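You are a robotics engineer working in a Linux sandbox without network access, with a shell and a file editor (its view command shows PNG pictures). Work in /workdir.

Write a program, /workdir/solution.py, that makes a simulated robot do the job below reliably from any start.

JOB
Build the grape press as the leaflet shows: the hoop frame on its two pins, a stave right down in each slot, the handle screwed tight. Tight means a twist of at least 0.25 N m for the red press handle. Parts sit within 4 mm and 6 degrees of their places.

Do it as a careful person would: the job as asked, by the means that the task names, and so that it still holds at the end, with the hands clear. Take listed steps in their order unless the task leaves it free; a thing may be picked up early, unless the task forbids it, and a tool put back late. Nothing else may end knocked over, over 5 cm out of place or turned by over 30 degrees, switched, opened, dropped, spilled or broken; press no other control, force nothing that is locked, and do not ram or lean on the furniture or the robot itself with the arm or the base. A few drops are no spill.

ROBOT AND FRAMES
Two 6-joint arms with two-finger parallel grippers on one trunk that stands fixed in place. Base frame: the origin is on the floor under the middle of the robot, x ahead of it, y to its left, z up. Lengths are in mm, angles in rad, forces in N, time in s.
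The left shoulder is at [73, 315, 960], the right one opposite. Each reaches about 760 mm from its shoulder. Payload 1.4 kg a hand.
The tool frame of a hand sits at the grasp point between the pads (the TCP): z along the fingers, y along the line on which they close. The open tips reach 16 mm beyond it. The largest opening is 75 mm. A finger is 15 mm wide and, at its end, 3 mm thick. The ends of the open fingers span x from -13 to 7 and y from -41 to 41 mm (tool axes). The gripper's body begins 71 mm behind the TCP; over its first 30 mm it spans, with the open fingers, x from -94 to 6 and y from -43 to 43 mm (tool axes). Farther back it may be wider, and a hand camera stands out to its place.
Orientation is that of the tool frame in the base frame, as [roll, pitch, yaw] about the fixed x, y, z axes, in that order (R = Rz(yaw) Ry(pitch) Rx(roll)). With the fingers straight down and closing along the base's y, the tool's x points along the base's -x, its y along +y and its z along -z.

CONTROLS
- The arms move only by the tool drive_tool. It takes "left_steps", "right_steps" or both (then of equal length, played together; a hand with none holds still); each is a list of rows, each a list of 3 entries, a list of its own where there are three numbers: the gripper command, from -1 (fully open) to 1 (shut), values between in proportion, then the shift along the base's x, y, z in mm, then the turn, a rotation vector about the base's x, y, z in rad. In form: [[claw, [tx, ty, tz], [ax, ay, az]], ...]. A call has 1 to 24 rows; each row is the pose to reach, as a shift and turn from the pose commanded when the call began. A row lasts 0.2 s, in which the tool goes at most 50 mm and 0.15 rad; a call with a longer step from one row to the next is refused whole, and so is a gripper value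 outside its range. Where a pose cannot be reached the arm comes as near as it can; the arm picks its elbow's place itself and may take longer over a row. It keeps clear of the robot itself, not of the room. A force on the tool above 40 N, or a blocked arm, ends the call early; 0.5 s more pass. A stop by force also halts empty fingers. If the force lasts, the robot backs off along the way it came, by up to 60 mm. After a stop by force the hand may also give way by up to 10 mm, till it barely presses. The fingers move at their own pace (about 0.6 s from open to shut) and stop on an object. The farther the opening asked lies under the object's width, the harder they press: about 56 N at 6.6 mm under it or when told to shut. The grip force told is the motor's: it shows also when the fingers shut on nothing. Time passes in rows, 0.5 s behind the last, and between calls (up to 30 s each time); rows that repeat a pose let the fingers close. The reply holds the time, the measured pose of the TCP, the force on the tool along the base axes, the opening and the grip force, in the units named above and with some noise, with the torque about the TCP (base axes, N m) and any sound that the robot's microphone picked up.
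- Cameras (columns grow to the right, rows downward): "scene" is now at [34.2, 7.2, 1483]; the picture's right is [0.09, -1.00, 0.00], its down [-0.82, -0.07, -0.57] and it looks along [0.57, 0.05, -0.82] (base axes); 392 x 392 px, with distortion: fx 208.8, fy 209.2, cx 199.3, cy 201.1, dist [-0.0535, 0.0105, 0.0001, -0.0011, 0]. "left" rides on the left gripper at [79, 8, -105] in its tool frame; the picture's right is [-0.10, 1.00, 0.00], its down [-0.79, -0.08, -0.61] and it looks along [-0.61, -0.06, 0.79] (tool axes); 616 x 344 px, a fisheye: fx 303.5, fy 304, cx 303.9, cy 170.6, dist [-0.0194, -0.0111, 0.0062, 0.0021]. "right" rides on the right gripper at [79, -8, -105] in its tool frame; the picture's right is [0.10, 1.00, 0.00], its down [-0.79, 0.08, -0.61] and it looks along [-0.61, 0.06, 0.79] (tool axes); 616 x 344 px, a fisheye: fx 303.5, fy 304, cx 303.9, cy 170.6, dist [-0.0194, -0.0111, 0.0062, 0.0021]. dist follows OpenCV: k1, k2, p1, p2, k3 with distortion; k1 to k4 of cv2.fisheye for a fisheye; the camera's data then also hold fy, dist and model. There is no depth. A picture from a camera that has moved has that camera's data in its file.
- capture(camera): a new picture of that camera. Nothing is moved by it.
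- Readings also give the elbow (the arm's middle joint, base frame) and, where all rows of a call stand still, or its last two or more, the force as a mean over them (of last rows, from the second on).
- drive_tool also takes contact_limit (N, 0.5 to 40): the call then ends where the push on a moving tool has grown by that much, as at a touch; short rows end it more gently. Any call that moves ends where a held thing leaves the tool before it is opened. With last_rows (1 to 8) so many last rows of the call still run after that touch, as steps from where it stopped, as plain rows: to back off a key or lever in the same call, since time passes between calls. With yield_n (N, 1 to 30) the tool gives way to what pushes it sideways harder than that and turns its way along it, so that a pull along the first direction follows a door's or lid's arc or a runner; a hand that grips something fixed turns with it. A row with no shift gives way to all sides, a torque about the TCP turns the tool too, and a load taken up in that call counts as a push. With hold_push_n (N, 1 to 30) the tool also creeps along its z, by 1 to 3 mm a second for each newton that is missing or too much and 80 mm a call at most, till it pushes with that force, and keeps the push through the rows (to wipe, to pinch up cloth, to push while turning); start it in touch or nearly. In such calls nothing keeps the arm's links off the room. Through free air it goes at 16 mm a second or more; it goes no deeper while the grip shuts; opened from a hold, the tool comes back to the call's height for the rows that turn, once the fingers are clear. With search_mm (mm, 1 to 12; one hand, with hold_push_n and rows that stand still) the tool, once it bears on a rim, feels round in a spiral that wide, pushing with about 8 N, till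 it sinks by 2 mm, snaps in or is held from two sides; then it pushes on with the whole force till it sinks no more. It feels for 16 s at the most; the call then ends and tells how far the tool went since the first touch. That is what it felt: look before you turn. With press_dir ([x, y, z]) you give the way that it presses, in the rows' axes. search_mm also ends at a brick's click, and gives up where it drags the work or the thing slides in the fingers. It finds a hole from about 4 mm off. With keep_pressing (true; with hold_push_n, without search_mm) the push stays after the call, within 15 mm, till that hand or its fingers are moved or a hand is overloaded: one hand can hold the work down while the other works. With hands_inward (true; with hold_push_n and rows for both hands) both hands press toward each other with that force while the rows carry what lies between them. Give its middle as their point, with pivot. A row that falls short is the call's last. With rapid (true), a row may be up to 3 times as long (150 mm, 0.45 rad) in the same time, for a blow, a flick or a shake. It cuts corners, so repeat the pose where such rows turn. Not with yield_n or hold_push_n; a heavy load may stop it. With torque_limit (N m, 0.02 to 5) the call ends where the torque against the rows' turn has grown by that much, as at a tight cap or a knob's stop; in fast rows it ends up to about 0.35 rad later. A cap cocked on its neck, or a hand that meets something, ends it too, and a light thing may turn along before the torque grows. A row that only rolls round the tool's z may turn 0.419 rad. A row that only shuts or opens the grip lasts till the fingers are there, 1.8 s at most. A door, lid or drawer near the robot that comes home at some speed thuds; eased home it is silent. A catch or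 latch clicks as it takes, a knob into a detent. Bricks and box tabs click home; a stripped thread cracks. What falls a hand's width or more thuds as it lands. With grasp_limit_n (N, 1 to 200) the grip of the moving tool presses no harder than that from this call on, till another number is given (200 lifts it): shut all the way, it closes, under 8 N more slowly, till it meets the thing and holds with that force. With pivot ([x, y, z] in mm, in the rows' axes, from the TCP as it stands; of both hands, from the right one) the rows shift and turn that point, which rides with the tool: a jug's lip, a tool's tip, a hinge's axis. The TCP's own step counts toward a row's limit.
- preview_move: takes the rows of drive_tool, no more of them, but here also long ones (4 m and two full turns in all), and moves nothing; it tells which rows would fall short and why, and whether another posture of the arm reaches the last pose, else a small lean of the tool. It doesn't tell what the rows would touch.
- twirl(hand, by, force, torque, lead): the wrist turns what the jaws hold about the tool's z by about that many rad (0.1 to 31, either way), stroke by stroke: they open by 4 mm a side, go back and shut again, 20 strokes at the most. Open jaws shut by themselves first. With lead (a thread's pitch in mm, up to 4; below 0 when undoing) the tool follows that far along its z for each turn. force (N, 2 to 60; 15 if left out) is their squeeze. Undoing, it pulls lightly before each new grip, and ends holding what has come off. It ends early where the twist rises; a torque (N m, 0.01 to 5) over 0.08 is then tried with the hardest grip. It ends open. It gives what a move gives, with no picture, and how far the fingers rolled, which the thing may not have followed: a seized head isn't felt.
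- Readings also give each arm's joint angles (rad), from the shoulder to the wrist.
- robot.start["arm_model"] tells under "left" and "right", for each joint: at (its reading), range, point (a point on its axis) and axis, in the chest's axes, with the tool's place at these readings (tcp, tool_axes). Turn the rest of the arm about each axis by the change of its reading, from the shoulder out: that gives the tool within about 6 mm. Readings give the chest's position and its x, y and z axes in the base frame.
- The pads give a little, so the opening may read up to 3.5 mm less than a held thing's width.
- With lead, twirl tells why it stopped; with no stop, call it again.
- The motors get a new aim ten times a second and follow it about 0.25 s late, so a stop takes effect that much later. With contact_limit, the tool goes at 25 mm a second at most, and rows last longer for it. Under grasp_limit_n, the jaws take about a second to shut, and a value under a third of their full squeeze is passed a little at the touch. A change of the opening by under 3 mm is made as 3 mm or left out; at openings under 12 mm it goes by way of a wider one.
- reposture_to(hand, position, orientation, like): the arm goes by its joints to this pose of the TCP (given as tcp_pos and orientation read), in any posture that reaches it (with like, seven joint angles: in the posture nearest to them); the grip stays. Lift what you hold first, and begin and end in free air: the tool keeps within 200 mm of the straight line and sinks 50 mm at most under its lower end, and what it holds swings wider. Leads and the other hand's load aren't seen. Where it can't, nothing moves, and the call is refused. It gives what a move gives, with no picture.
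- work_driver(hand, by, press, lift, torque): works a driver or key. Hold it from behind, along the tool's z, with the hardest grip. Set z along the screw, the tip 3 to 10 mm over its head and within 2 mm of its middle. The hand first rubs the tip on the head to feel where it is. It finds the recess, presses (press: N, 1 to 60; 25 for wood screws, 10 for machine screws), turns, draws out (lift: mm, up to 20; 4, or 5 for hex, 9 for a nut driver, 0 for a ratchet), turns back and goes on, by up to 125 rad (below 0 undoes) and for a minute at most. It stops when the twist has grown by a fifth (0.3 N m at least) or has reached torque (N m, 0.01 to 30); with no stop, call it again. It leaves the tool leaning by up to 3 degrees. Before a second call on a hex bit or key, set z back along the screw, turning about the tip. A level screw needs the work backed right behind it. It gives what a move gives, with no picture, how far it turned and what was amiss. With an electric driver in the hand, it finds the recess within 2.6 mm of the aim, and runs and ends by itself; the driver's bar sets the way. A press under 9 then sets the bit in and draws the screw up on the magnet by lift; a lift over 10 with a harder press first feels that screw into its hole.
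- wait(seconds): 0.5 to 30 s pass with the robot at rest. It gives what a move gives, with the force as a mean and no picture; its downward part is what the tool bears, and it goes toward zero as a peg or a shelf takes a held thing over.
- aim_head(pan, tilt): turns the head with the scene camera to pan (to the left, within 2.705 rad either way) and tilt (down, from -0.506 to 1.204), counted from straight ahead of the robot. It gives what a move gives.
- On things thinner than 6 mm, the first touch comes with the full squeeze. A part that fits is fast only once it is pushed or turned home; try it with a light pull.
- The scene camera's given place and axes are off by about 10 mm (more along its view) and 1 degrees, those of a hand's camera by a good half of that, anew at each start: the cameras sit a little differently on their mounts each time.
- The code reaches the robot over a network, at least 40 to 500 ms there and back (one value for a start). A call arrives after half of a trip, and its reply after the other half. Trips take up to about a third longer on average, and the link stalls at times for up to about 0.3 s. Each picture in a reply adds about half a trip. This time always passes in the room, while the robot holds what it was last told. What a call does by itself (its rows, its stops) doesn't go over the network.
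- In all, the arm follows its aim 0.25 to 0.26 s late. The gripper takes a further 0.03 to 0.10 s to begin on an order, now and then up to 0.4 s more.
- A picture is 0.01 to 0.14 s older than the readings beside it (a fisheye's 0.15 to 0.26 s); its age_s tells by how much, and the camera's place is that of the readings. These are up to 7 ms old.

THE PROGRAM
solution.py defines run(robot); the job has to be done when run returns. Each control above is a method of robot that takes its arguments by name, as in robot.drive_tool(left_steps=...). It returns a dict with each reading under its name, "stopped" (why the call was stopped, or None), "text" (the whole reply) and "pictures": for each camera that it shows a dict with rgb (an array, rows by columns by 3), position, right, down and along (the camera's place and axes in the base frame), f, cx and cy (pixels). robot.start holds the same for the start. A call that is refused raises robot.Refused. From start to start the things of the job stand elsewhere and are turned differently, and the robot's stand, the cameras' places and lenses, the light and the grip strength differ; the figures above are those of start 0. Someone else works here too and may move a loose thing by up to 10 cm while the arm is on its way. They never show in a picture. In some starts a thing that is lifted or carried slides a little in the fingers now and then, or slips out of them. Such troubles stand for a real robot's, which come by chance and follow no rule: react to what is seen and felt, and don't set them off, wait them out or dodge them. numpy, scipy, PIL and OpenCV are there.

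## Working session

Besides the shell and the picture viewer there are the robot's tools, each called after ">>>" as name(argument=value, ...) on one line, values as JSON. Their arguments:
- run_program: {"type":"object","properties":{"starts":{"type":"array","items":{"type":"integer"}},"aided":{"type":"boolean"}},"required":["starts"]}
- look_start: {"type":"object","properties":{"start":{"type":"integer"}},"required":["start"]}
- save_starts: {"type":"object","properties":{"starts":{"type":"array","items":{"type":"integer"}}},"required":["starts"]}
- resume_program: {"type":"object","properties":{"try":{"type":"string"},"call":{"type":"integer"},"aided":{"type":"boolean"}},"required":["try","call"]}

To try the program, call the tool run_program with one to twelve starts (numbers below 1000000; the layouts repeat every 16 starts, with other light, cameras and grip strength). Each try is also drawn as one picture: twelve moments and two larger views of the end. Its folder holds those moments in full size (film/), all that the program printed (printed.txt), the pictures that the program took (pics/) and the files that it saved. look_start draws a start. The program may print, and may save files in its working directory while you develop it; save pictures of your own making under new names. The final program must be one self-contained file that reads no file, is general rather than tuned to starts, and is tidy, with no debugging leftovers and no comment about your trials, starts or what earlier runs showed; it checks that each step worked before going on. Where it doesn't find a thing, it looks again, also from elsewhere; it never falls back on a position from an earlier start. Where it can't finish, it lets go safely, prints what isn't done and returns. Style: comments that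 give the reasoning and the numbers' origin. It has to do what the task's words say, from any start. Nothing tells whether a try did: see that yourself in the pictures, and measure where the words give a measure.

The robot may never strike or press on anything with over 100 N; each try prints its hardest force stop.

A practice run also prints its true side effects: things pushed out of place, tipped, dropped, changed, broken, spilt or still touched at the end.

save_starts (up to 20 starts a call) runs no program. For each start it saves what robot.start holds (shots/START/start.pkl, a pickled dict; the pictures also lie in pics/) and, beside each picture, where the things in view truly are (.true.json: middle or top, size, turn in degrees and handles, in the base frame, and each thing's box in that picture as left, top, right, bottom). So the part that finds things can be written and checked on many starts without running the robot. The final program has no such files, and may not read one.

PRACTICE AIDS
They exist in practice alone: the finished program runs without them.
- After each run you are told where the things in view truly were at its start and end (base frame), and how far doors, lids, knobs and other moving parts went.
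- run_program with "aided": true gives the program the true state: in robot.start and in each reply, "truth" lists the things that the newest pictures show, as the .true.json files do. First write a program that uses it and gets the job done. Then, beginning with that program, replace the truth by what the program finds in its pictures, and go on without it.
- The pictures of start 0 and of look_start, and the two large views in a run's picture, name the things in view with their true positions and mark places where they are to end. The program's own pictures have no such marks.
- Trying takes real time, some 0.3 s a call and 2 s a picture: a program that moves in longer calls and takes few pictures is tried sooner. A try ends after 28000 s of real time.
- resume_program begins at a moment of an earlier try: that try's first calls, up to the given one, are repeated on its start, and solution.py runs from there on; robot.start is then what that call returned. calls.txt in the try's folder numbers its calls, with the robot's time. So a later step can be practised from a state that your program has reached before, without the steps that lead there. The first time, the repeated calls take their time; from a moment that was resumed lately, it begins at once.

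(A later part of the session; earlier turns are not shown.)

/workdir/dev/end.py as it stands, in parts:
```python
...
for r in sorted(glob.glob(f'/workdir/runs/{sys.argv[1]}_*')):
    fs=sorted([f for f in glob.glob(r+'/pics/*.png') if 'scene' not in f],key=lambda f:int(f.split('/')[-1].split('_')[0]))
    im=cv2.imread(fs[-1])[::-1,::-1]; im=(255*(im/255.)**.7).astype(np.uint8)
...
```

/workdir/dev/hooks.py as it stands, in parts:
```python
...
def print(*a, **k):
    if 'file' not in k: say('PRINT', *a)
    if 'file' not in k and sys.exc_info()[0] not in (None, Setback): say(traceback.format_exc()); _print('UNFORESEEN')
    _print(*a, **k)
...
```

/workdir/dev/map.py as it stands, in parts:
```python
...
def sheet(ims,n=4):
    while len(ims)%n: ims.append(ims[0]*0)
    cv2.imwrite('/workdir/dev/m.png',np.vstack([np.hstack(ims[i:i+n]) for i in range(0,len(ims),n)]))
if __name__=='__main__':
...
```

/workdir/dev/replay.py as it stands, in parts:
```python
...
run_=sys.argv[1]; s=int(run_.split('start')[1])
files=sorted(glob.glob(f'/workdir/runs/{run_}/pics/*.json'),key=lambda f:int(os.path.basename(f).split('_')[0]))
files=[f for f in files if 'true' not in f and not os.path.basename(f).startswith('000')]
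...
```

>>> run_program(starts=[312,313,314,315,316,317,318,319,320,321,322,323])

```text
start 312: the program ran to its end; ended at 1491 s after 762 calls; force stops 0; side effects: none; picture: runs/087_start312/film.png
truly, at the start (base frame, mm): grape press base middle [584.0, 41.0, 830.0], turned -92.0 degrees; steel strainer middle [594.0, -207.0, 751.0], turned -77.0 degrees; round pressing board middle [620.0, -389.0, 755.0], turned -74.0 degrees; pressing block middle [441.0, -275.0, 749.0], turned -46.0 degrees; pressing block middle [453.0, -162.0, 749.0], turned -115.0 degrees; pressing block middle [384.0, -103.0, 749.0], turned -92.0 degrees; brass thrust collar middle [489.0, -405.0, 751.0], turned 98.0 degrees; slotted hoop frame middle [588.0, 312.0, 782.0], turned -87.0 degrees; oak stave middle [371.0, 436.0, 802.0], turned -86.0 degrees; oak stave middle [374.0, 394.0, 802.0], turned -86.0 degrees; oak stave middle [377.0, 352.0, 802.0], turned -86.0 degrees; oak stave middle [380.0, 310.0, 802.0], turned -86.0 degrees; oak stave middle [384.0, 268.0, 802.0], turned -86.0 degrees; oak stave middle [387.0, 226.0, 802.0], turned -86.0 degrees; oak stave middle [423.0, 440.0, 802.0], turned -86.0 degrees; oak stave middle [426.0, 398.0, 802.0], turned -86.0 degrees
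truly, at the end (base frame, mm): grape press base middle [438.0, 20.0, 830.0], turned -89.0 degrees; round pressing board middle [448.0, 21.0, 811.0], turned -25.0 degrees; pressing block middle [449.0, 22.0, 853.0], turned 2.0 degrees; pressing block middle [449.0, 20.0, 835.0], turned -88.0 degrees; pressing block middle [450.0, 22.0, 871.0], turned -88.0 degrees; brass thrust collar middle [449.0, 21.0, 891.0], turned 148.0 degrees; slotted hoop frame middle [449.0, 21.0, 816.0], turned -89.0 degrees; oak stave middle [451.0, -47.0, 832.0], turned -179.0 degrees; oak stave middle [509.0, -11.0, 832.0], turned -119.0 degrees; oak stave middle [507.0, 56.0, 832.0], turned -59.0 degrees; oak stave middle [448.0, 89.0, 832.0], turned -179.0 degrees; oak stave middle [390.0, 55.0, 832.0], turned -119.0 degrees; oak stave middle [391.0, -13.0, 832.0], turned -59.0 degrees; oak stave middle [485.0, -37.0, 832.0], turned -149.0 degrees; oak stave middle [517.0, 23.0, 832.0], turned -89.0 degrees; oak stave middle [482.0, 81.0, 832.0], turned 151.0 degrees
The press is built.

start 313: the program ran to its end; ended at 1453 s after 669 calls; force stops 0; side effects: none; picture: runs/087_start313/film.png
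truly, at the start (base frame, mm): grape press base middle [409.0, -409.0, 830.0], turned -135.0 degrees; steel strainer middle [376.0, -654.0, 751.0], turned 42.0 degrees; round pressing board middle [282.0, -786.0, 755.0], turned 148.0 degrees; pressing block middle [252.0, -551.0, 749.0], turned 120.0 degrees; pressing block middle [122.0, -516.0, 749.0], turned 8.0 degrees; pressing block middle [253.0, -324.0, 749.0], turned -141.0 degrees; brass thrust collar middle [183.0, -636.0, 751.0], turned -36.0 degrees; slotted hoop frame middle [642.0, -267.0, 782.0], turned -152.0 degrees; oak stave middle [588.0, -17.0, 802.0], turned -132.0 degrees; oak stave middle [560.0, -49.0, 802.0], turned -132.0 degrees; oak stave middle [532.0, -80.0, 802.0], turned -132.0 degrees; oak stave middle [504.0, -111.0, 802.0], turned -132.0 degrees; oak stave middle [476.0, -142.0, 802.0], turned -132.0 degrees; oak stave middle [448.0, -174.0, 802.0], turned -132.0 degrees; oak stave middle [627.0, -52.0, 802.0], turned -132.0 degrees; oak stave middle [599.0, -83.0, 802.0], turned -132.0 degrees
truly, at the end (base frame, mm): grape press base middle [409.0, -409.0, 830.0], turned -135.0 degrees; steel strainer middle [418.0, -418.0, 785.0], turned 81.0 degrees; round pressing board middle [418.0, -417.0, 811.0], turned -154.0 degrees; pressing block middle [418.0, -417.0, 853.0], turned 138.0 degrees; pressing block middle [417.0, -419.0, 871.0], turned 44.0 degrees; pressing block middle [418.0, -417.0, 835.0], turned 47.0 degrees; brass thrust collar middle [416.0, -416.0, 891.0], turned 16.0 degrees; slotted hoop frame middle [417.0, -417.0, 816.0], turned -135.0 degrees; oak stave middle [369.0, -465.0, 832.0], turned 135.0 degrees; oak stave middle [399.0, -482.0, 832.0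], turned 165.0 degrees; oak stave middle [465.0, -465.0, 832.0], turned -135.0 degrees; oak stave middle [482.0, -399.0, 832.0], turned 105.0 degrees; oak stave middle [434.0, -351.0, 832.0], turned 166.0 degrees; oak stave middle [351.0, -399.0, 832.0], turned -105.0 degrees; oak stave middle [369.0, -368.0, 832.0], turned -135.0 degrees; oak stave middle [435.0, -483.0, 832.0], turned -165.0 degrees
The press is built.

start 314: the program ran to its end; ended at 1946 s after 867 calls; force stops 0; side effects: none; picture: runs/087_start314/film.png
truly, at the start (base frame, mm): grape press base middle [527.0, -7.0, 830.0], turned -96.0 degrees; steel strainer middle [620.0, -208.0, 751.0], turned -97.0 degrees; round pressing board middle [702.0, -409.0, 755.0], turned -30.0 degrees; pressing block middle [499.0, -209.0, 749.0], turned -93.0 degrees; pressing block middle [434.0, -223.0, 749.0], turned -90.0 degrees; pressing block middle [350.0, -171.0, 749.0], turned 88.0 degrees; brass thrust collar middle [543.0, -335.0, 751.0], turned -169.0 degrees; slotted hoop frame middle [606.0, 295.0, 782.0], turned -95.0 degrees; oak stave middle [408.0, 384.0, 802.0], turned -90.0 degrees; oak stave middle [408.0, 342.0, 802.0], turned -90.0 degrees; oak stave middle [407.0, 300.0, 802.0], turned -90.0 degrees; oak stave middle [407.0, 258.0, 802.0], turned -90.0 degrees; oak stave middle [407.0, 216.0, 802.0], turned -90.0 degrees; oak stave middle [407.0, 174.0, 802.0], turned -90.0 degrees; oak stave middle [460.0, 384.0, 802.0], turned -90.0 degrees; oak stave middle [460.0, 342.0, 802.0], turned -90.0 degrees
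truly, at the end (base frame, mm): grape press base middle [448.0, -3.0, 830.0], turned -95.0 degrees; steel strainer middle [458.0, -4.0, 785.0], turned -66.0 degrees; round pressing board middle [458.0, -4.0, 811.0], turned 21.0 degrees; pressing block middle [459.0, -3.0, 853.0], turned 176.0 degrees; pressing block middle [460.0, -4.0, 871.0], turned -96.0 degrees; pressing block middle [460.0, -3.0, 835.0], turned 86.0 degrees; brass thrust collar middle [543.0, -335.0, 751.0], turned -169.0 degrees; slotted hoop frame middle [399.0, 636.0, 782.0], turned -72.0 degrees; oak stave middle [408.0, 384.0, 802.0], turned -90.0 degrees; oak stave middle [408.0, 342.0, 802.0], turned -90.0 degrees; oak stave middle [407.0, 300.0, 802.0], turned -90.0 degrees; oak stave middle [407.0, 258.0, 802.0], turned -90.0 degrees; oak stave middle [407.0, 216.0, 802.0], turned -90.0 degrees; oak stave middle [407.0, 174.0, 802.0], turned -90.0 degrees; oak stave middle [460.0, 384.0, 802.0], turned -90.0 degrees; oak stave middle [460.0, 342.0, 802.0], turned -90.0 degrees
frame: stopped in row 5 (left hand): the held thing left the tool; the commanded pose is now the measured one
frame: not to be found: frame
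frame: not to be found: frame
frame: not to be found: frame
frame: not to be found: frame
frame: not to be found: frame
frame: not to be found: frame
frame: not to be found: frame
Not done: frame, blocks in line, stave 1, stave 2, stave 3, stave 4, stave 5, stave 6, stave 7, stave 8, stave 9, stave 10, stave 11, stave 12, blocks in line, collar, handle, handle tight

start 315: the program ran to its end; ended at 1417 s after 753 calls; force stops 0; side effects: none; picture: runs/087_start315/film.png
truly, at the start (base frame, mm): grape press base middle [586.0, -104.0, 830.0], turned -98.0 degrees; steel strainer middle [670.0, -305.0, 751.0], turned -90.0 degrees; round pressing board middle [757.0, -455.0, 755.0], turned 54.0 degrees; pressing block middle [554.0, -309.0, 749.0], turned -83.0 degrees; pressing block middle [498.0, -295.0, 749.0], turned -90.0 degrees; pressing block middle [420.0, -299.0, 749.0], turned 100.0 degrees; brass thrust collar middle [622.0, -464.0, 751.0], turned -73.0 degrees; slotted hoop frame middle [655.0, 157.0, 782.0], turned -95.0 degrees; oak stave middle [461.0, 312.0, 802.0], turned -93.0 degrees; oak stave middle [458.0, 270.0, 802.0], turned -93.0 degrees; oak stave middle [456.0, 228.0, 802.0], turned -93.0 degrees; oak stave middle [454.0, 186.0, 802.0], turned -93.0 degrees; oak stave middle [452.0, 144.0, 802.0], turned -93.0 degrees; oak stave middle [450.0, 102.0, 802.0], turned -93.0 degrees; oak stave middle [512.0, 309.0, 802.0], turned -93.0 degrees; oak stave middle [510.0, 267.0, 802.0], turned -93.0 degrees
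truly, at the end (base frame, mm): grape press base middle [481.0, -60.0, 830.0], turned -105.0 degrees; steel strainer middle [493.0, -63.0, 785.0], turned -69.0 degrees; round pressing board middle [490.0, -63.0, 811.0], turned 72.0 degrees; pressing block middle [491.0, -64.0, 871.0], turned 74.0 degrees; pressing block middle [492.0, -63.0, 835.0], turned -106.0 degrees; pressing block middle [491.0, -62.0, 853.0], turned 165.0 degrees; brass thrust collar middle [490.0, -63.0, 891.0], turned -22.0 degrees; slotted hoop frame middle [492.0, -62.0, 816.0], turned -105.0 degrees; oak stave middle [509.0, -128.0, 832.0], turned -165.0 degrees; oak stave middle [558.0, -80.0, 832.0], turned -105.0 degrees; oak stave middle [474.0, -128.0, 832.0], turned -15.0 degrees; oak stave middle [541.0, -14.0, 832.0], turned -45.0 degrees; oak stave middle [445.0, -14.0, 832.0], turned -136.0 degrees; oak stave middle [427.0, -79.0, 832.0], turned -75.0 degrees; oak stave middle [540.0, -111.0, 832.0], turned -135.0 degrees; oak stave middle [558.0, -45.0, 832.0], turned -75.0 degrees
The press is built.

start 316: the program ran to its end; ended at 1613 s after 846 calls; force stops 0; side effects: none; picture: runs/087_start316/film.png
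truly, at the start (base frame, mm): grape press base middle [476.0, -50.0, 830.0], turned -90.0 degrees; steel strainer middle [555.0, -268.0, 751.0], turned -88.0 degrees; round pressing board middle [640.0, -463.0, 755.0], turned -24.0 degrees; pressing block middle [659.0, -28.0, 749.0], turned -63.0 degrees; pressing block middle [394.0, -265.0, 749.0], turned -115.0 degrees; pressing block middle [308.0, -72.0, 749.0], turned 93.0 degrees; brass thrust collar middle [678.0, -342.0, 751.0], turned -121.0 degrees; slotted hoop frame middle [554.0, 218.0, 782.0], turned -93.0 degrees; oak stave middle [354.0, 343.0, 802.0], turned -95.0 degrees; oak stave middle [350.0, 302.0, 802.0], turned -95.0 degrees; oak stave middle [347.0, 260.0, 802.0], turned -95.0 degrees; oak stave middle [343.0, 218.0, 802.0], turned -95.0 degrees; oak stave middle [340.0, 176.0, 802.0], turned -95.0 degrees; oak stave middle [336.0, 134.0, 802.0], turned -95.0 degrees; oak stave middle [405.0, 339.0, 802.0], turned -95.0 degrees; oak stave middle [402.0, 297.0, 802.0], turned -95.0 degrees
truly, at the end (base frame, mm): grape press base middle [405.0, -26.0, 830.0], turned -89.0 degrees; round pressing board middle [415.0, -26.0, 811.0], turned 25.0 degrees; pressing block middle [418.0, -27.0, 871.0], turned -87.0 degrees; pressing block middle [416.0, -25.0, 835.0], turned -89.0 degrees; pressing block middle [417.0, -27.0, 853.0], turned 1.0 degrees; brass thrust collar middle [417.0, -25.0, 891.0], turned -58.0 degrees; slotted hoop frame middle [417.0, -25.0, 816.0], turned -90.0 degrees; oak stave middle [417.0, -93.0, 832.0], turned -179.0 degrees; oak stave middle [476.0, -59.0, 832.0], turned -120.0 degrees; oak stave middle [475.0, 9.0, 832.0], turned -59.0 degrees; oak stave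 middle [416.0, 42.0, 832.0], turned -180.0 degrees; oak stave middle [358.0, 9.0, 832.0], turned -119.0 degrees; oak stave middle [358.0, -59.0, 832.0], turned -60.0 degrees; oak stave middle [451.0, -84.0, 832.0], turned -150.0 degrees; oak stave middle [484.0, -24.0, 832.0], turned -89.0 degrees; oak stave middle [450.0, 34.0, 832.0], turned -29.0 degrees
block 1: stopped in row 8 (right hand): the held thing left the tool; the commanded pose is now the measured one
stave 10: stopped in row 6 (left hand): the held thing left the tool; the commanded pose is now the measured one
collar: stopped in row 5 (right hand): the held thing left the tool; the commanded pose is now the measured one
collar: stopped in row 6 (right hand): the held thing left the tool; the commanded pose is now the measured one
handle: stopped in row 6 (right hand): the held thing left the tool; the commanded pose is now the measured one
The press is built.

start 317: the program ran to its end; ended at 1372 s after 713 calls; force stops 0; side effects: none; picture: runs/087_start317/film.png
truly, at the start (base frame, mm): grape press base middle [530.0, 59.0, 830.0], turned -93.0 degrees; steel strainer middle [606.0, -188.0, 751.0], turned 96.0 degrees; round pressing board middle [595.0, -357.0, 755.0], turned -180.0 degrees; pressing block middle [483.0, -143.0, 749.0], turned -92.0 degrees; pressing block middle [396.0, -157.0, 749.0], turned -73.0 degrees; pressing block middle [313.0, -83.0, 749.0], turned -95.0 degrees; brass thrust collar middle [355.0, -254.0, 751.0], turned 13.0 degrees; slotted hoop frame middle [565.0, 329.0, 782.0], turned -91.0 degrees; oak stave middle [321.0, 440.0, 802.0], turned -87.0 degrees; oak stave middle [324.0, 398.0, 802.0], turned -87.0 degrees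; oak stave middle [326.0, 356.0, 802.0], turned -87.0 degrees; oak stave middle [328.0, 314.0, 802.0], turned -87.0 degrees; oak stave middle [331.0, 272.0, 802.0], turned -87.0 degrees; oak stave middle [333.0, 230.0, 802.0], turned -87.0 degrees; oak stave middle [373.0, 443.0, 802.0], turned -87.0 degrees; oak stave middle [375.0, 401.0, 802.0], turned -87.0 degrees
truly, at the end (base frame, mm): grape press base middle [436.0, 37.0, 830.0], turned -92.0 degrees; steel strainer middle [446.0, 36.0, 785.0], turned 123.0 degrees; round pressing board middle [446.0, 36.0, 811.0], turned -125.0 degrees; pressing block middle [449.0, 36.0, 853.0], turned 178.0 degrees; pressing block middle [449.0, 38.0, 871.0], turned -94.0 degrees; pressing block middle [447.0, 37.0, 835.0], turned -89.0 degrees; brass thrust collar middle [447.0, 37.0, 891.0], turned 50.0 degrees; slotted hoop frame middle [447.0, 37.0, 816.0], turned 89.0 degrees; oak stave middle [446.0, -31.0, 832.0], turned 179.0 degrees; oak stave middle [505.0, 2.0, 832.0], turned -122.0 degrees; oak stave middle [507.0, 70.0, 832.0], turned 119.0 degrees; oak stave middle [449.0, 105.0, 832.0], turned 179.0 degrees; oak stave middle [389.0, 73.0, 832.0], turned -121.0 degrees; oak stave middle [388.0, 5.0, 832.0], turned -61.0 degrees; oak stave middle [480.0, -23.0, 832.0], turned -151.0 degrees; oak stave middle [515.0, 35.0, 832.0], turned -92.0 degrees
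The press is built.

start 318: the program ran to its end; ended at 1364 s after 681 calls; force stops 0; side effects: none; picture: runs/087_start318/film.png
truly, at the start (base frame, mm): grape press base middle [432.0, 37.0, 830.0], turned -93.0 degrees; steel strainer middle [542.0, -160.0, 751.0], turned -82.0 degrees; round pressing board middle [545.0, -349.0, 755.0], turned -174.0 degrees; pressing block middle [409.0, -160.0, 749.0], turned -84.0 degrees; pressing block middle [321.0, -154.0, 749.0], turned -82.0 degrees; pressing block middle [402.0, -280.0, 749.0], turned -168.0 degrees; brass thrust collar middle [361.0, -407.0, 751.0], turned -58.0 degrees; slotted hoop frame middle [501.0, 317.0, 782.0], turned -92.0 degrees; oak stave middle [263.0, 455.0, 802.0], turned -77.0 degrees; oak stave middle [272.0, 414.0, 802.0], turned -77.0 degrees; oak stave middle [281.0, 374.0, 802.0], turned -77.0 degrees; oak stave middle [291.0, 333.0, 802.0], turned -77.0 degrees; oak stave middle [300.0, 292.0, 802.0], turned -77.0 degrees; oak stave middle [309.0, 251.0, 802.0], turned -77.0 degrees; oak stave middle [314.0, 467.0, 802.0], turned -77.0 degrees; oak stave middle [323.0, 426.0, 802.0], turned -77.0 degrees
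truly, at the end (base frame, mm): grape press base middle [432.0, 37.0, 830.0], turned -94.0 degrees; round pressing board middle [442.0, 36.0, 811.0], turned -127.0 degrees; pressing block middle [443.0, 36.0, 835.0], turned -92.0 degrees; pressing block middle [443.0, 36.0, 853.0], turned -3.0 degrees; pressing block middle [443.0, 36.0, 871.0], turned -94.0 degrees; brass thrust collar middle [442.0, 36.0, 891.0], turned -3.0 degrees; slotted hoop frame middle [443.0, 37.0, 816.0], turned -93.0 degrees; oak stave middle [439.0, -31.0, 832.0], turned 177.0 degrees; oak stave middle [499.0, 0.0, 832.0], turned -123.0 degrees; oak stave middle [503.0, 67.0, 832.0], turned -63.0 degrees; oak stave middle [447.0, 105.0, 832.0], turned -3.0 degrees; oak stave middle [386.0, 74.0, 832.0], turned -123.0 degrees; oak stave middle [382.0, 6.0, 832.0], turned -63.0 degrees; oak stave middle [473.0, -24.0, 832.0], turned -153.0 degrees; oak stave middle [510.0, 33.0, 832.0], turned -93.0 degrees; oak stave middle [480.0, 94.0, 832.0], turned 147.0 degrees
board: stopped in row 6 (right hand): the held thing left the tool; the commanded pose is now the measured one
The press is built.

start 319: the program ran to its end; ended at 1434 s after 701 calls; force stops 0; side effects: none; picture: runs/087_start319/film.png
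truly, at the start (base frame, mm): grape press base middle [520.0, 97.0, 830.0], turned -96.0 degrees; steel strainer middle [633.0, -109.0, 751.0], turned -96.0 degrees; round pressing board middle [665.0, -349.0, 755.0], turned 72.0 degrees; pressing block middle [552.0, -234.0, 749.0], turned -172.0 degrees; pressing block middle [496.0, -93.0, 749.0], turned -127.0 degrees; pressing block middle [389.0, -116.0, 749.0], turned -73.0 degrees; brass thrust collar middle [386.0, -243.0, 751.0], turned 110.0 degrees; slotted hoop frame middle [605.0, 374.0, 782.0], turned -96.0 degrees; oak stave middle [385.0, 529.0, 802.0], turned -88.0 degrees; oak stave middle [387.0, 487.0, 802.0], turned -88.0 degrees; oak stave middle [388.0, 445.0, 802.0], turned -88.0 degrees; oak stave middle [389.0, 403.0, 802.0], turned -88.0 degrees; oak stave middle [390.0, 361.0, 802.0], turned -88.0 degrees; oak stave middle [391.0, 319.0, 802.0], turned -88.0 degrees; oak stave middle [437.0, 530.0, 802.0], turned -88.0 degrees; oak stave middle [439.0, 488.0, 802.0], turned -88.0 degrees
truly, at the end (base frame, mm): grape press base middle [437.0, 75.0, 830.0], turned -94.0 degrees; round pressing board middle [447.0, 74.0, 811.0], turned 114.0 degrees; pressing block middle [448.0, 75.0, 871.0], turned -93.0 degrees; pressing block middle [447.0, 75.0, 835.0], turned -94.0 degrees; pressing block middle [447.0, 74.0, 853.0], turned -4.0 degrees; brass thrust collar middle [447.0, 76.0, 891.0], turned 137.0 degrees; slotted hoop frame middle [448.0, 75.0, 816.0], turned -94.0 degrees; oak stave middle [444.0, 8.0, 832.0], turned 176.0 degrees; oak stave middle [505.0, 37.0, 832.0], turned -124.0 degrees; oak stave middle [509.0, 105.0, 832.0], turned -64.0 degrees; oak stave middle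 [453.0, 144.0, 832.0], turned 176.0 degrees; oak stave middle [392.0, 113.0, 832.0], turned -124.0 degrees; oak stave middle [387.0, 46.0, 832.0], turned -64.0 degrees; oak stave middle [478.0, 14.0, 832.0], turned -154.0 degrees; oak stave middle [516.0, 71.0, 832.0], turned -94.0 degrees; oak stave middle [487.0, 132.0, 832.0], turned 146.0 degrees
The press is built.

start 320: the program ran to its end; ended at 3757 s after 1724 calls; force stops 0; side effects: none; picture: runs/087_start320/film.png
truly, at the start (base frame, mm): grape press base middle [635.0, 61.0, 830.0], turned -88.0 degrees; steel strainer middle [707.0, -171.0, 751.0], turned -100.0 degrees; round pressing board middle [751.0, -352.0, 755.0], turned 110.0 degrees; pressing block middle [510.0, -376.0, 749.0], turned 18.0 degrees; pressing block middle [412.0, 48.0, 749.0], turned -118.0 degrees; pressing block middle [496.0, -135.0, 749.0], turned 86.0 degrees; brass thrust collar middle [557.0, -173.0, 751.0], turned 102.0 degrees; slotted hoop frame middle [629.0, 327.0, 782.0], turned -104.0 degrees; oak stave middle [435.0, 449.0, 802.0], turned -93.0 degrees; oak stave middle [432.0, 407.0, 802.0], turned -93.0 degrees; oak stave middle [430.0, 365.0, 802.0], turned -93.0 degrees; oak stave middle [428.0, 323.0, 802.0], turned -93.0 degrees; oak stave middle [425.0, 281.0, 802.0], turned -93.0 degrees; oak stave middle [423.0, 239.0, 802.0], turned -93.0 degrees; oak stave middle [487.0, 446.0, 802.0], turned -93.0 degrees; oak stave middle [484.0, 404.0, 802.0], turned -93.0 degrees
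truly, at the end (base frame, mm): grape press base middle [490.0, 46.0, 830.0], turned -84.0 degrees; steel strainer middle [500.0, 47.0, 785.0], turned -90.0 degrees; round pressing board middle [500.0, 47.0, 811.0], turned 157.0 degrees; pressing block middle [500.0, 47.0, 853.0], turned 10.0 degrees; pressing block middle [502.0, 47.0, 871.0], turned -98.0 degrees; pressing block middle [501.0, 47.0, 835.0], turned 95.0 degrees; brass thrust collar middle [557.0, -173.0, 751.0], turned 102.0 degrees; slotted hoop frame middle [501.0, 48.0, 816.0], turned -85.0 degrees; oak stave middle [507.0, -20.0, 832.0], turned -175.0 degrees; oak stave middle [563.0, 19.0, 832.0], turned -115.0 degrees; oak stave middle [557.0, 87.0, 832.0], turned 125.0 degrees; oak stave middle [495.0, 115.0, 832.0], turned -175.0 degrees; oak stave middle [439.0, 76.0, 832.0], turned -115.0 degrees; oak stave middle [446.0, 8.0, 832.0], turned -55.0 degrees; oak stave middle [540.0, -8.0, 832.0], turned -145.0 degrees; oak stave middle [569.0, 54.0, 832.0], turned -85.0 degrees
blocks in line: the blocks do not stay in line
blocks in line: the blocks do not stay in line
blocks in line: the blocks do not stay in line
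blocks in line: the blocks do not stay in line
blocks in line: the blocks do not stay in line
blocks in line: the blocks do not stay in line
blocks in line: the blocks do not stay in line
blocks in line: the blocks do not stay in line
Not done: blocks in line, collar, handle, handle tight

start 321: the program ran to its end; ended at 1275 s after 673 calls; force stops 0; side effects: none; picture: runs/087_start321/film.png
truly, at the start (base frame, mm): grape press base middle [658.0, 88.0, 830.0], turned -86.0 degrees; steel strainer middle [754.0, -110.0, 751.0], turned -83.0 degrees; round pressing board middle [732.0, -276.0, 755.0], turned -52.0 degrees; pressing block middle [621.0, -101.0, 749.0], turned -72.0 degrees; pressing block middle [521.0, -101.0, 749.0], turned -100.0 degrees; pressing block middle [456.0, -93.0, 749.0], turned 81.0 degrees; brass thrust collar middle [569.0, -322.0, 751.0], turned -170.0 degrees; slotted hoop frame middle [694.0, 389.0, 782.0], turned -69.0 degrees; oak stave middle [468.0, 490.0, 802.0], turned -86.0 degrees; oak stave middle [471.0, 448.0, 802.0], turned -86.0 degrees; oak stave middle [474.0, 406.0, 802.0], turned -86.0 degrees; oak stave middle [477.0, 364.0, 802.0], turned -86.0 degrees; oak stave middle [480.0, 322.0, 802.0], turned -86.0 degrees; oak stave middle [483.0, 280.0, 802.0], turned -86.0 degrees; oak stave middle [519.0, 493.0, 802.0], turned -86.0 degrees; oak stave middle [523.0, 452.0, 802.0], turned -86.0 degrees
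truly, at the end (base frame, mm): grape press base middle [529.0, 121.0, 830.0], turned -88.0 degrees; steel strainer middle [539.0, 120.0, 785.0], turned -79.0 degrees; round pressing board middle [540.0, 122.0, 811.0], turned 3.0 degrees; pressing block middle [541.0, 123.0, 871.0], turned -87.0 degrees; pressing block middle [539.0, 123.0, 835.0], turned 92.0 degrees; pressing block middle [540.0, 122.0, 853.0], turned -178.0 degrees; brass thrust collar middle [569.0, -322.0, 751.0], turned -170.0 degrees; slotted hoop frame middle [540.0, 122.0, 816.0], turned -88.0 degrees; oak stave middle [543.0, 54.0, 832.0], turned -178.0 degrees; oak stave middle [601.0, 90.0, 832.0], turned -118.0 degrees; oak stave middle [473.0, 407.0, 802.0], turned -86.0 degrees; oak stave middle [476.0, 365.0, 802.0], turned -86.0 degrees; oak stave middle [479.0, 323.0, 802.0], turned -86.0 degrees; oak stave middle [478.0, 281.0, 803.0], turned -86.0 degrees; oak stave middle [577.0, 64.0, 832.0], turned -148.0 degrees; oak stave middle [608.0, 125.0, 832.0], turned -88.0 degrees
strainer: stopped in row 5 (right hand): the held thing left the tool; the commanded pose is now the measured one
stave 5: the fingers missed the stave
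stave 5: the fingers missed the stave
stave 5: the stave is not to be seen where it should be
stave 5: the fingers missed the stave
stave 5: the fingers missed the stave
stave 5: the fingers missed the stave
stave 5: the stave is not to be seen where it should be
stave 5: the fingers missed the stave
Not done: stave 5, stave 6, stave 7, stave 8, stave 9, stave 10, stave 11, stave 12, blocks in line, collar, handle, handle tight

start 322: the program ran to its end; ended at 1689 s after 737 calls; force stops 0; side effects: none; picture: runs/087_start322/film.png
truly, at the start (base frame, mm): grape press base middle [494.0, 52.0, 830.0], turned -96.0 degrees; steel strainer middle [563.0, -190.0, 751.0], turned -117.0 degrees; round pressing board middle [544.0, -385.0, 755.0], turned 178.0 degrees; pressing block middle [306.0, 70.0, 749.0], turned -83.0 degrees; pressing block middle [443.0, -150.0, 749.0], turned -101.0 degrees; pressing block middle [308.0, -155.0, 749.0], turned -89.0 degrees; brass thrust collar middle [406.0, -384.0, 751.0], turned -57.0 degrees; slotted hoop frame middle [544.0, 310.0, 782.0], turned -98.0 degrees; oak stave middle [340.0, 461.0, 802.0], turned -92.0 degrees; oak stave middle [338.0, 419.0, 802.0], turned -92.0 degrees; oak stave middle [337.0, 377.0, 802.0], turned -92.0 degrees; oak stave middle [335.0, 335.0, 802.0], turned -92.0 degrees; oak stave middle [334.0, 293.0, 802.0], turned -92.0 degrees; oak stave middle [332.0, 251.0, 802.0], turned -92.0 degrees; oak stave middle [392.0, 459.0, 802.0], turned -92.0 degrees; oak stave middle [390.0, 417.0, 802.0], turned -92.0 degrees
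truly, at the end (base frame, mm): grape press base middle [439.0, 40.0, 830.0], turned -96.0 degrees; round pressing board middle [449.0, 39.0, 811.0], turned -136.0 degrees; pressing block middle [449.0, 38.0, 871.0], turned -95.0 degrees; pressing block middle [449.0, 40.0, 835.0], turned -97.0 degrees; pressing block middle [449.0, 40.0, 853.0], turned -5.0 degrees; brass thrust collar middle [450.0, 38.0, 891.0], turned -6.0 degrees; slotted hoop frame middle [450.0, 40.0, 816.0], turned -96.0 degrees; oak stave middle [443.0, -28.0, 832.0], turned 174.0 degrees; oak stave middle [504.0, 0.0, 832.0], turned -126.0 degrees; oak stave middle [511.0, 68.0, 832.0], turned 114.0 degrees; oak stave middle [457.0, 108.0, 832.0], turned 174.0 degrees; oak stave middle [395.0, 79.0, 832.0], turned -126.0 degrees; oak stave middle [388.0, 12.0, 832.0], turned -66.0 degrees; oak stave middle [477.0, -22.0, 832.0], turned -156.0 degrees; oak stave middle [517.0, 33.0, 832.0], turned -96.0 degrees; oak stave middle [489.0, 95.0, 832.0], turned 144.0 degrees
The press is built.

start 323: the program ran to its end; ended at 1566 s after 786 calls; force stops 0; side effects: none; picture: runs/087_start323/film.png
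truly, at the start (base frame, mm): grape press base middle [573.0, 50.0, 830.0], turned -92.0 degrees; steel strainer middle [632.0, -168.0, 751.0], turned -90.0 degrees; round pressing board middle [674.0, -317.0, 755.0], turned -89.0 degrees; pressing block middle [736.0, -188.0, 749.0], turned -96.0 degrees; pressing block middle [544.0, -409.0, 749.0], turned -111.0 degrees; pressing block middle [455.0, -247.0, 749.0], turned -3.0 degrees; brass thrust collar middle [522.0, -111.0, 751.0], turned -147.0 degrees; slotted hoop frame middle [664.0, 348.0, 782.0], turned -75.0 degrees; oak stave middle [413.0, 473.0, 802.0], turned -85.0 degrees; oak stave middle [417.0, 431.0, 802.0], turned -85.0 degrees; oak stave middle [420.0, 390.0, 802.0], turned -85.0 degrees; oak stave middle [424.0, 348.0, 802.0], turned -85.0 degrees; oak stave middle [427.0, 306.0, 802.0], turned -85.0 degrees; oak stave middle [431.0, 264.0, 802.0], turned -85.0 degrees; oak stave middle [465.0, 478.0, 802.0], turned -85.0 degrees; oak stave middle [469.0, 436.0, 802.0], turned -85.0 degrees
truly, at the end (base frame, mm): grape press base middle [492.0, 40.0, 830.0], turned -88.0 degrees; steel strainer middle [502.0, 41.0, 785.0], turned -81.0 degrees; round pressing board middle [502.0, 41.0, 811.0], turned -50.0 degrees; pressing block middle [504.0, 40.0, 871.0], turned -91.0 degrees; pressing block middle [502.0, 42.0, 853.0], turned -178.0 degrees; pressing block middle [503.0, 42.0, 835.0], turned 92.0 degrees; brass thrust collar middle [504.0, 41.0, 891.0], turned -139.0 degrees; slotted hoop frame middle [503.0, 41.0, 816.0], turned -88.0 degrees; oak stave middle [505.0, -26.0, 832.0], turned -178.0 degrees; oak stave middle [563.0, 9.0, 832.0], turned -118.0 degrees; oak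 stave middle [561.0, 77.0, 832.0], turned -58.0 degrees; oak stave middle [501.0, 109.0, 832.0], turned -178.0 degrees; oak stave middle [443.0, 73.0, 832.0], turned -118.0 degrees; oak stave middle [445.0, 6.0, 832.0], turned -58.0 degrees; oak stave middle [539.0, -16.0, 832.0], turned -148.0 degrees; oak stave middle [571.0, 44.0, 832.0], turned -88.0 degrees
stave 10: stopped in row 5 (left hand): the held thing left the tool; the commanded pose is now the measured one
collar: the fingers missed the collar
handle: stopped in row 5 (right hand): the held thing left the tool; the commanded pose is now the measured one
handle: stopped in row 6 (right hand): the held thing left the tool; the commanded pose is now the measured one
The press is built.
```

```bash
cd /workdir && cat > dev/pv.py <<'E'
# python dev/pv.py RUN c0 c1 [step] [scale] [cols]: pictures of a run between two call numbers -> dev/m.png
import sys,glob,cv2,numpy as np
r='/workdir/runs/'+sys.argv[1]; c0,c1=int(sys.argv[2]),int(sys.argv[3])
step=int(sys.argv[4]) if len(sys.argv)>4 else 1
sc=float(sys.argv[5]) if len(sys.argv)>5 else .75
cols=int(sys.argv[6]) if len(sys.argv)>6 else 6
calls=[l.split() for l in open(r+'/calls.txt')]
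caps=[(int(c[0]),float(c[1])) for c in calls if c[3].startswith(('capture','aim_head'))]
fs=sorted(glob.glob(r+'/pics/*.png'),key=lambda f:int(f.split('/')[-1].split('_')[0]))[3:]
if len(caps)!=len(fs): caps=[(int(c[0]),float(c[1])) for c in calls if c[3].startswith('capture')]
print(len(caps),len(fs))
ims=[]
for c,f in [(c,f) for c,f in zip(caps,fs) if c0<=c[0]<=c1][::step]:
    im=cv2.imread(f)
    im=cv2.resize(im[20:357],(400,344)) if 'scene' in f else im[::-1,::-1][:,110:510]
    im=(255*(im/255.)**.7).astype(np.uint8)
    im=cv2.resize(im,None,fx=sc,fy=sc,interpolation=cv2.INTER_AREA if sc<1 else cv2.INTER_CUBIC)
    cv2.putText(im,f"c{c[0]} {f.split('/')[-1][:-4]}",(4,16),0,.55,(0,255,255),2)
    ims.append(im)
while len(ims)%cols: ims.append(ims[0]*0)
cv2.imwrite('/workdir/dev/m.png',np.vstack([np.hstack(ims[i:i+cols]) for i in range(0,len(ims),cols)]))
E
for s in 314 320 321; do echo $s: $(grep -E "reposture|aim_head" runs/087_start$s/calls.txt | awk '{printf "%s@%s%s ", $1,$2,substr($4,1,1)}' | cut -c1-600); done; cat dev/replay.py
```

```text
314: 1@0.8r 3@5.1r 31@83.5r 236@457.0r
320: 1@0.9r 3@6.9r 66@171.5r 81@197.9r
321: 1@0.8r 3@5.6r 31@83.3r 46@114.8r 59@138.4r 78@170.6r 96@202.6r 116@236.8r 167@327.5r 269@521.5r 481@894.4r
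# replays a run's survey offline on its recorded pictures: python dev/replay.py 080_start265
import sys; sys.path.insert(0,'/workdir/dev')
import off; from off import *
G=off.__dict__
run_=sys.argv[1]; s=int(run_.split('start')[1])
files=sorted(glob.glob(f'/workdir/runs/{run_}/pics/*.json'),key=lambda f:int(os.path.basename(f).split('_')[0]))
files=[f for f in files if 'true' not in f and not os.path.basename(f).startswith('000')]
def mount(name):
    s=1 if name=='left' else -1
    R=np.c_[[-0.10*s,1,0],[-0.79,-0.08*s,-0.61],[-0.61,-0.06*s,0.79]]; u,_,vt=np.linalg.svd(R); return pose(u@vt,[79,8*s,-105])
def send(self,poses):
    before=self.q
    self.commanded=poses[-1]; self.q=self.aim; self.local=self.pose_at(self.q); self.width=(1-self.claw)*37.5
    self.hand.shape=hand_shape(round(self.width*2)/2)
    way=np.linalg.norm(self.q-before)
    if way>0.003: job.world.filter.drift(self,0.9*np.exp(-way/0.8))
Arm.send=send; Arm.resync=lambda s:None; Arm.settle=off._settle; Arm.follow=off._follow
class Done(BaseException): pass
class R:
    start=pickle.load(open(f'/workdir/shots/{s%16}/start.pkl','rb')); Refused=KeyError
    @staticmethod
    def capture(camera):
        f=files.pop(0); name=f.split('_')[-1][:-5]; print('   ---',os.path.basename(f))
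        if name!=camera: print('DIVERGED: wanted',camera); raise Done
        p=pic_of(f)
        if name!='scene':
            a=[a for a in job.arms if a.side==name][0]; q=joints_for(name,View(p,None).given@inv(mount(name)))
            print('   off plan',np.abs(q-a.q).max().round(2)); a.q=a.aim=q; a.local=a.pose_at(q)
        return {'pictures':{name:p}}
G['say']=lambda *a:print(*a)
DEV['robot']=Spy(Fake())
job=Job(R)
try: job.survey()
except Done: pass
for b in job.world.standing(): print(b.kind,b.at.round(),b in job.world.sure,round(b.match,2))
print(job.world.table().round())
```

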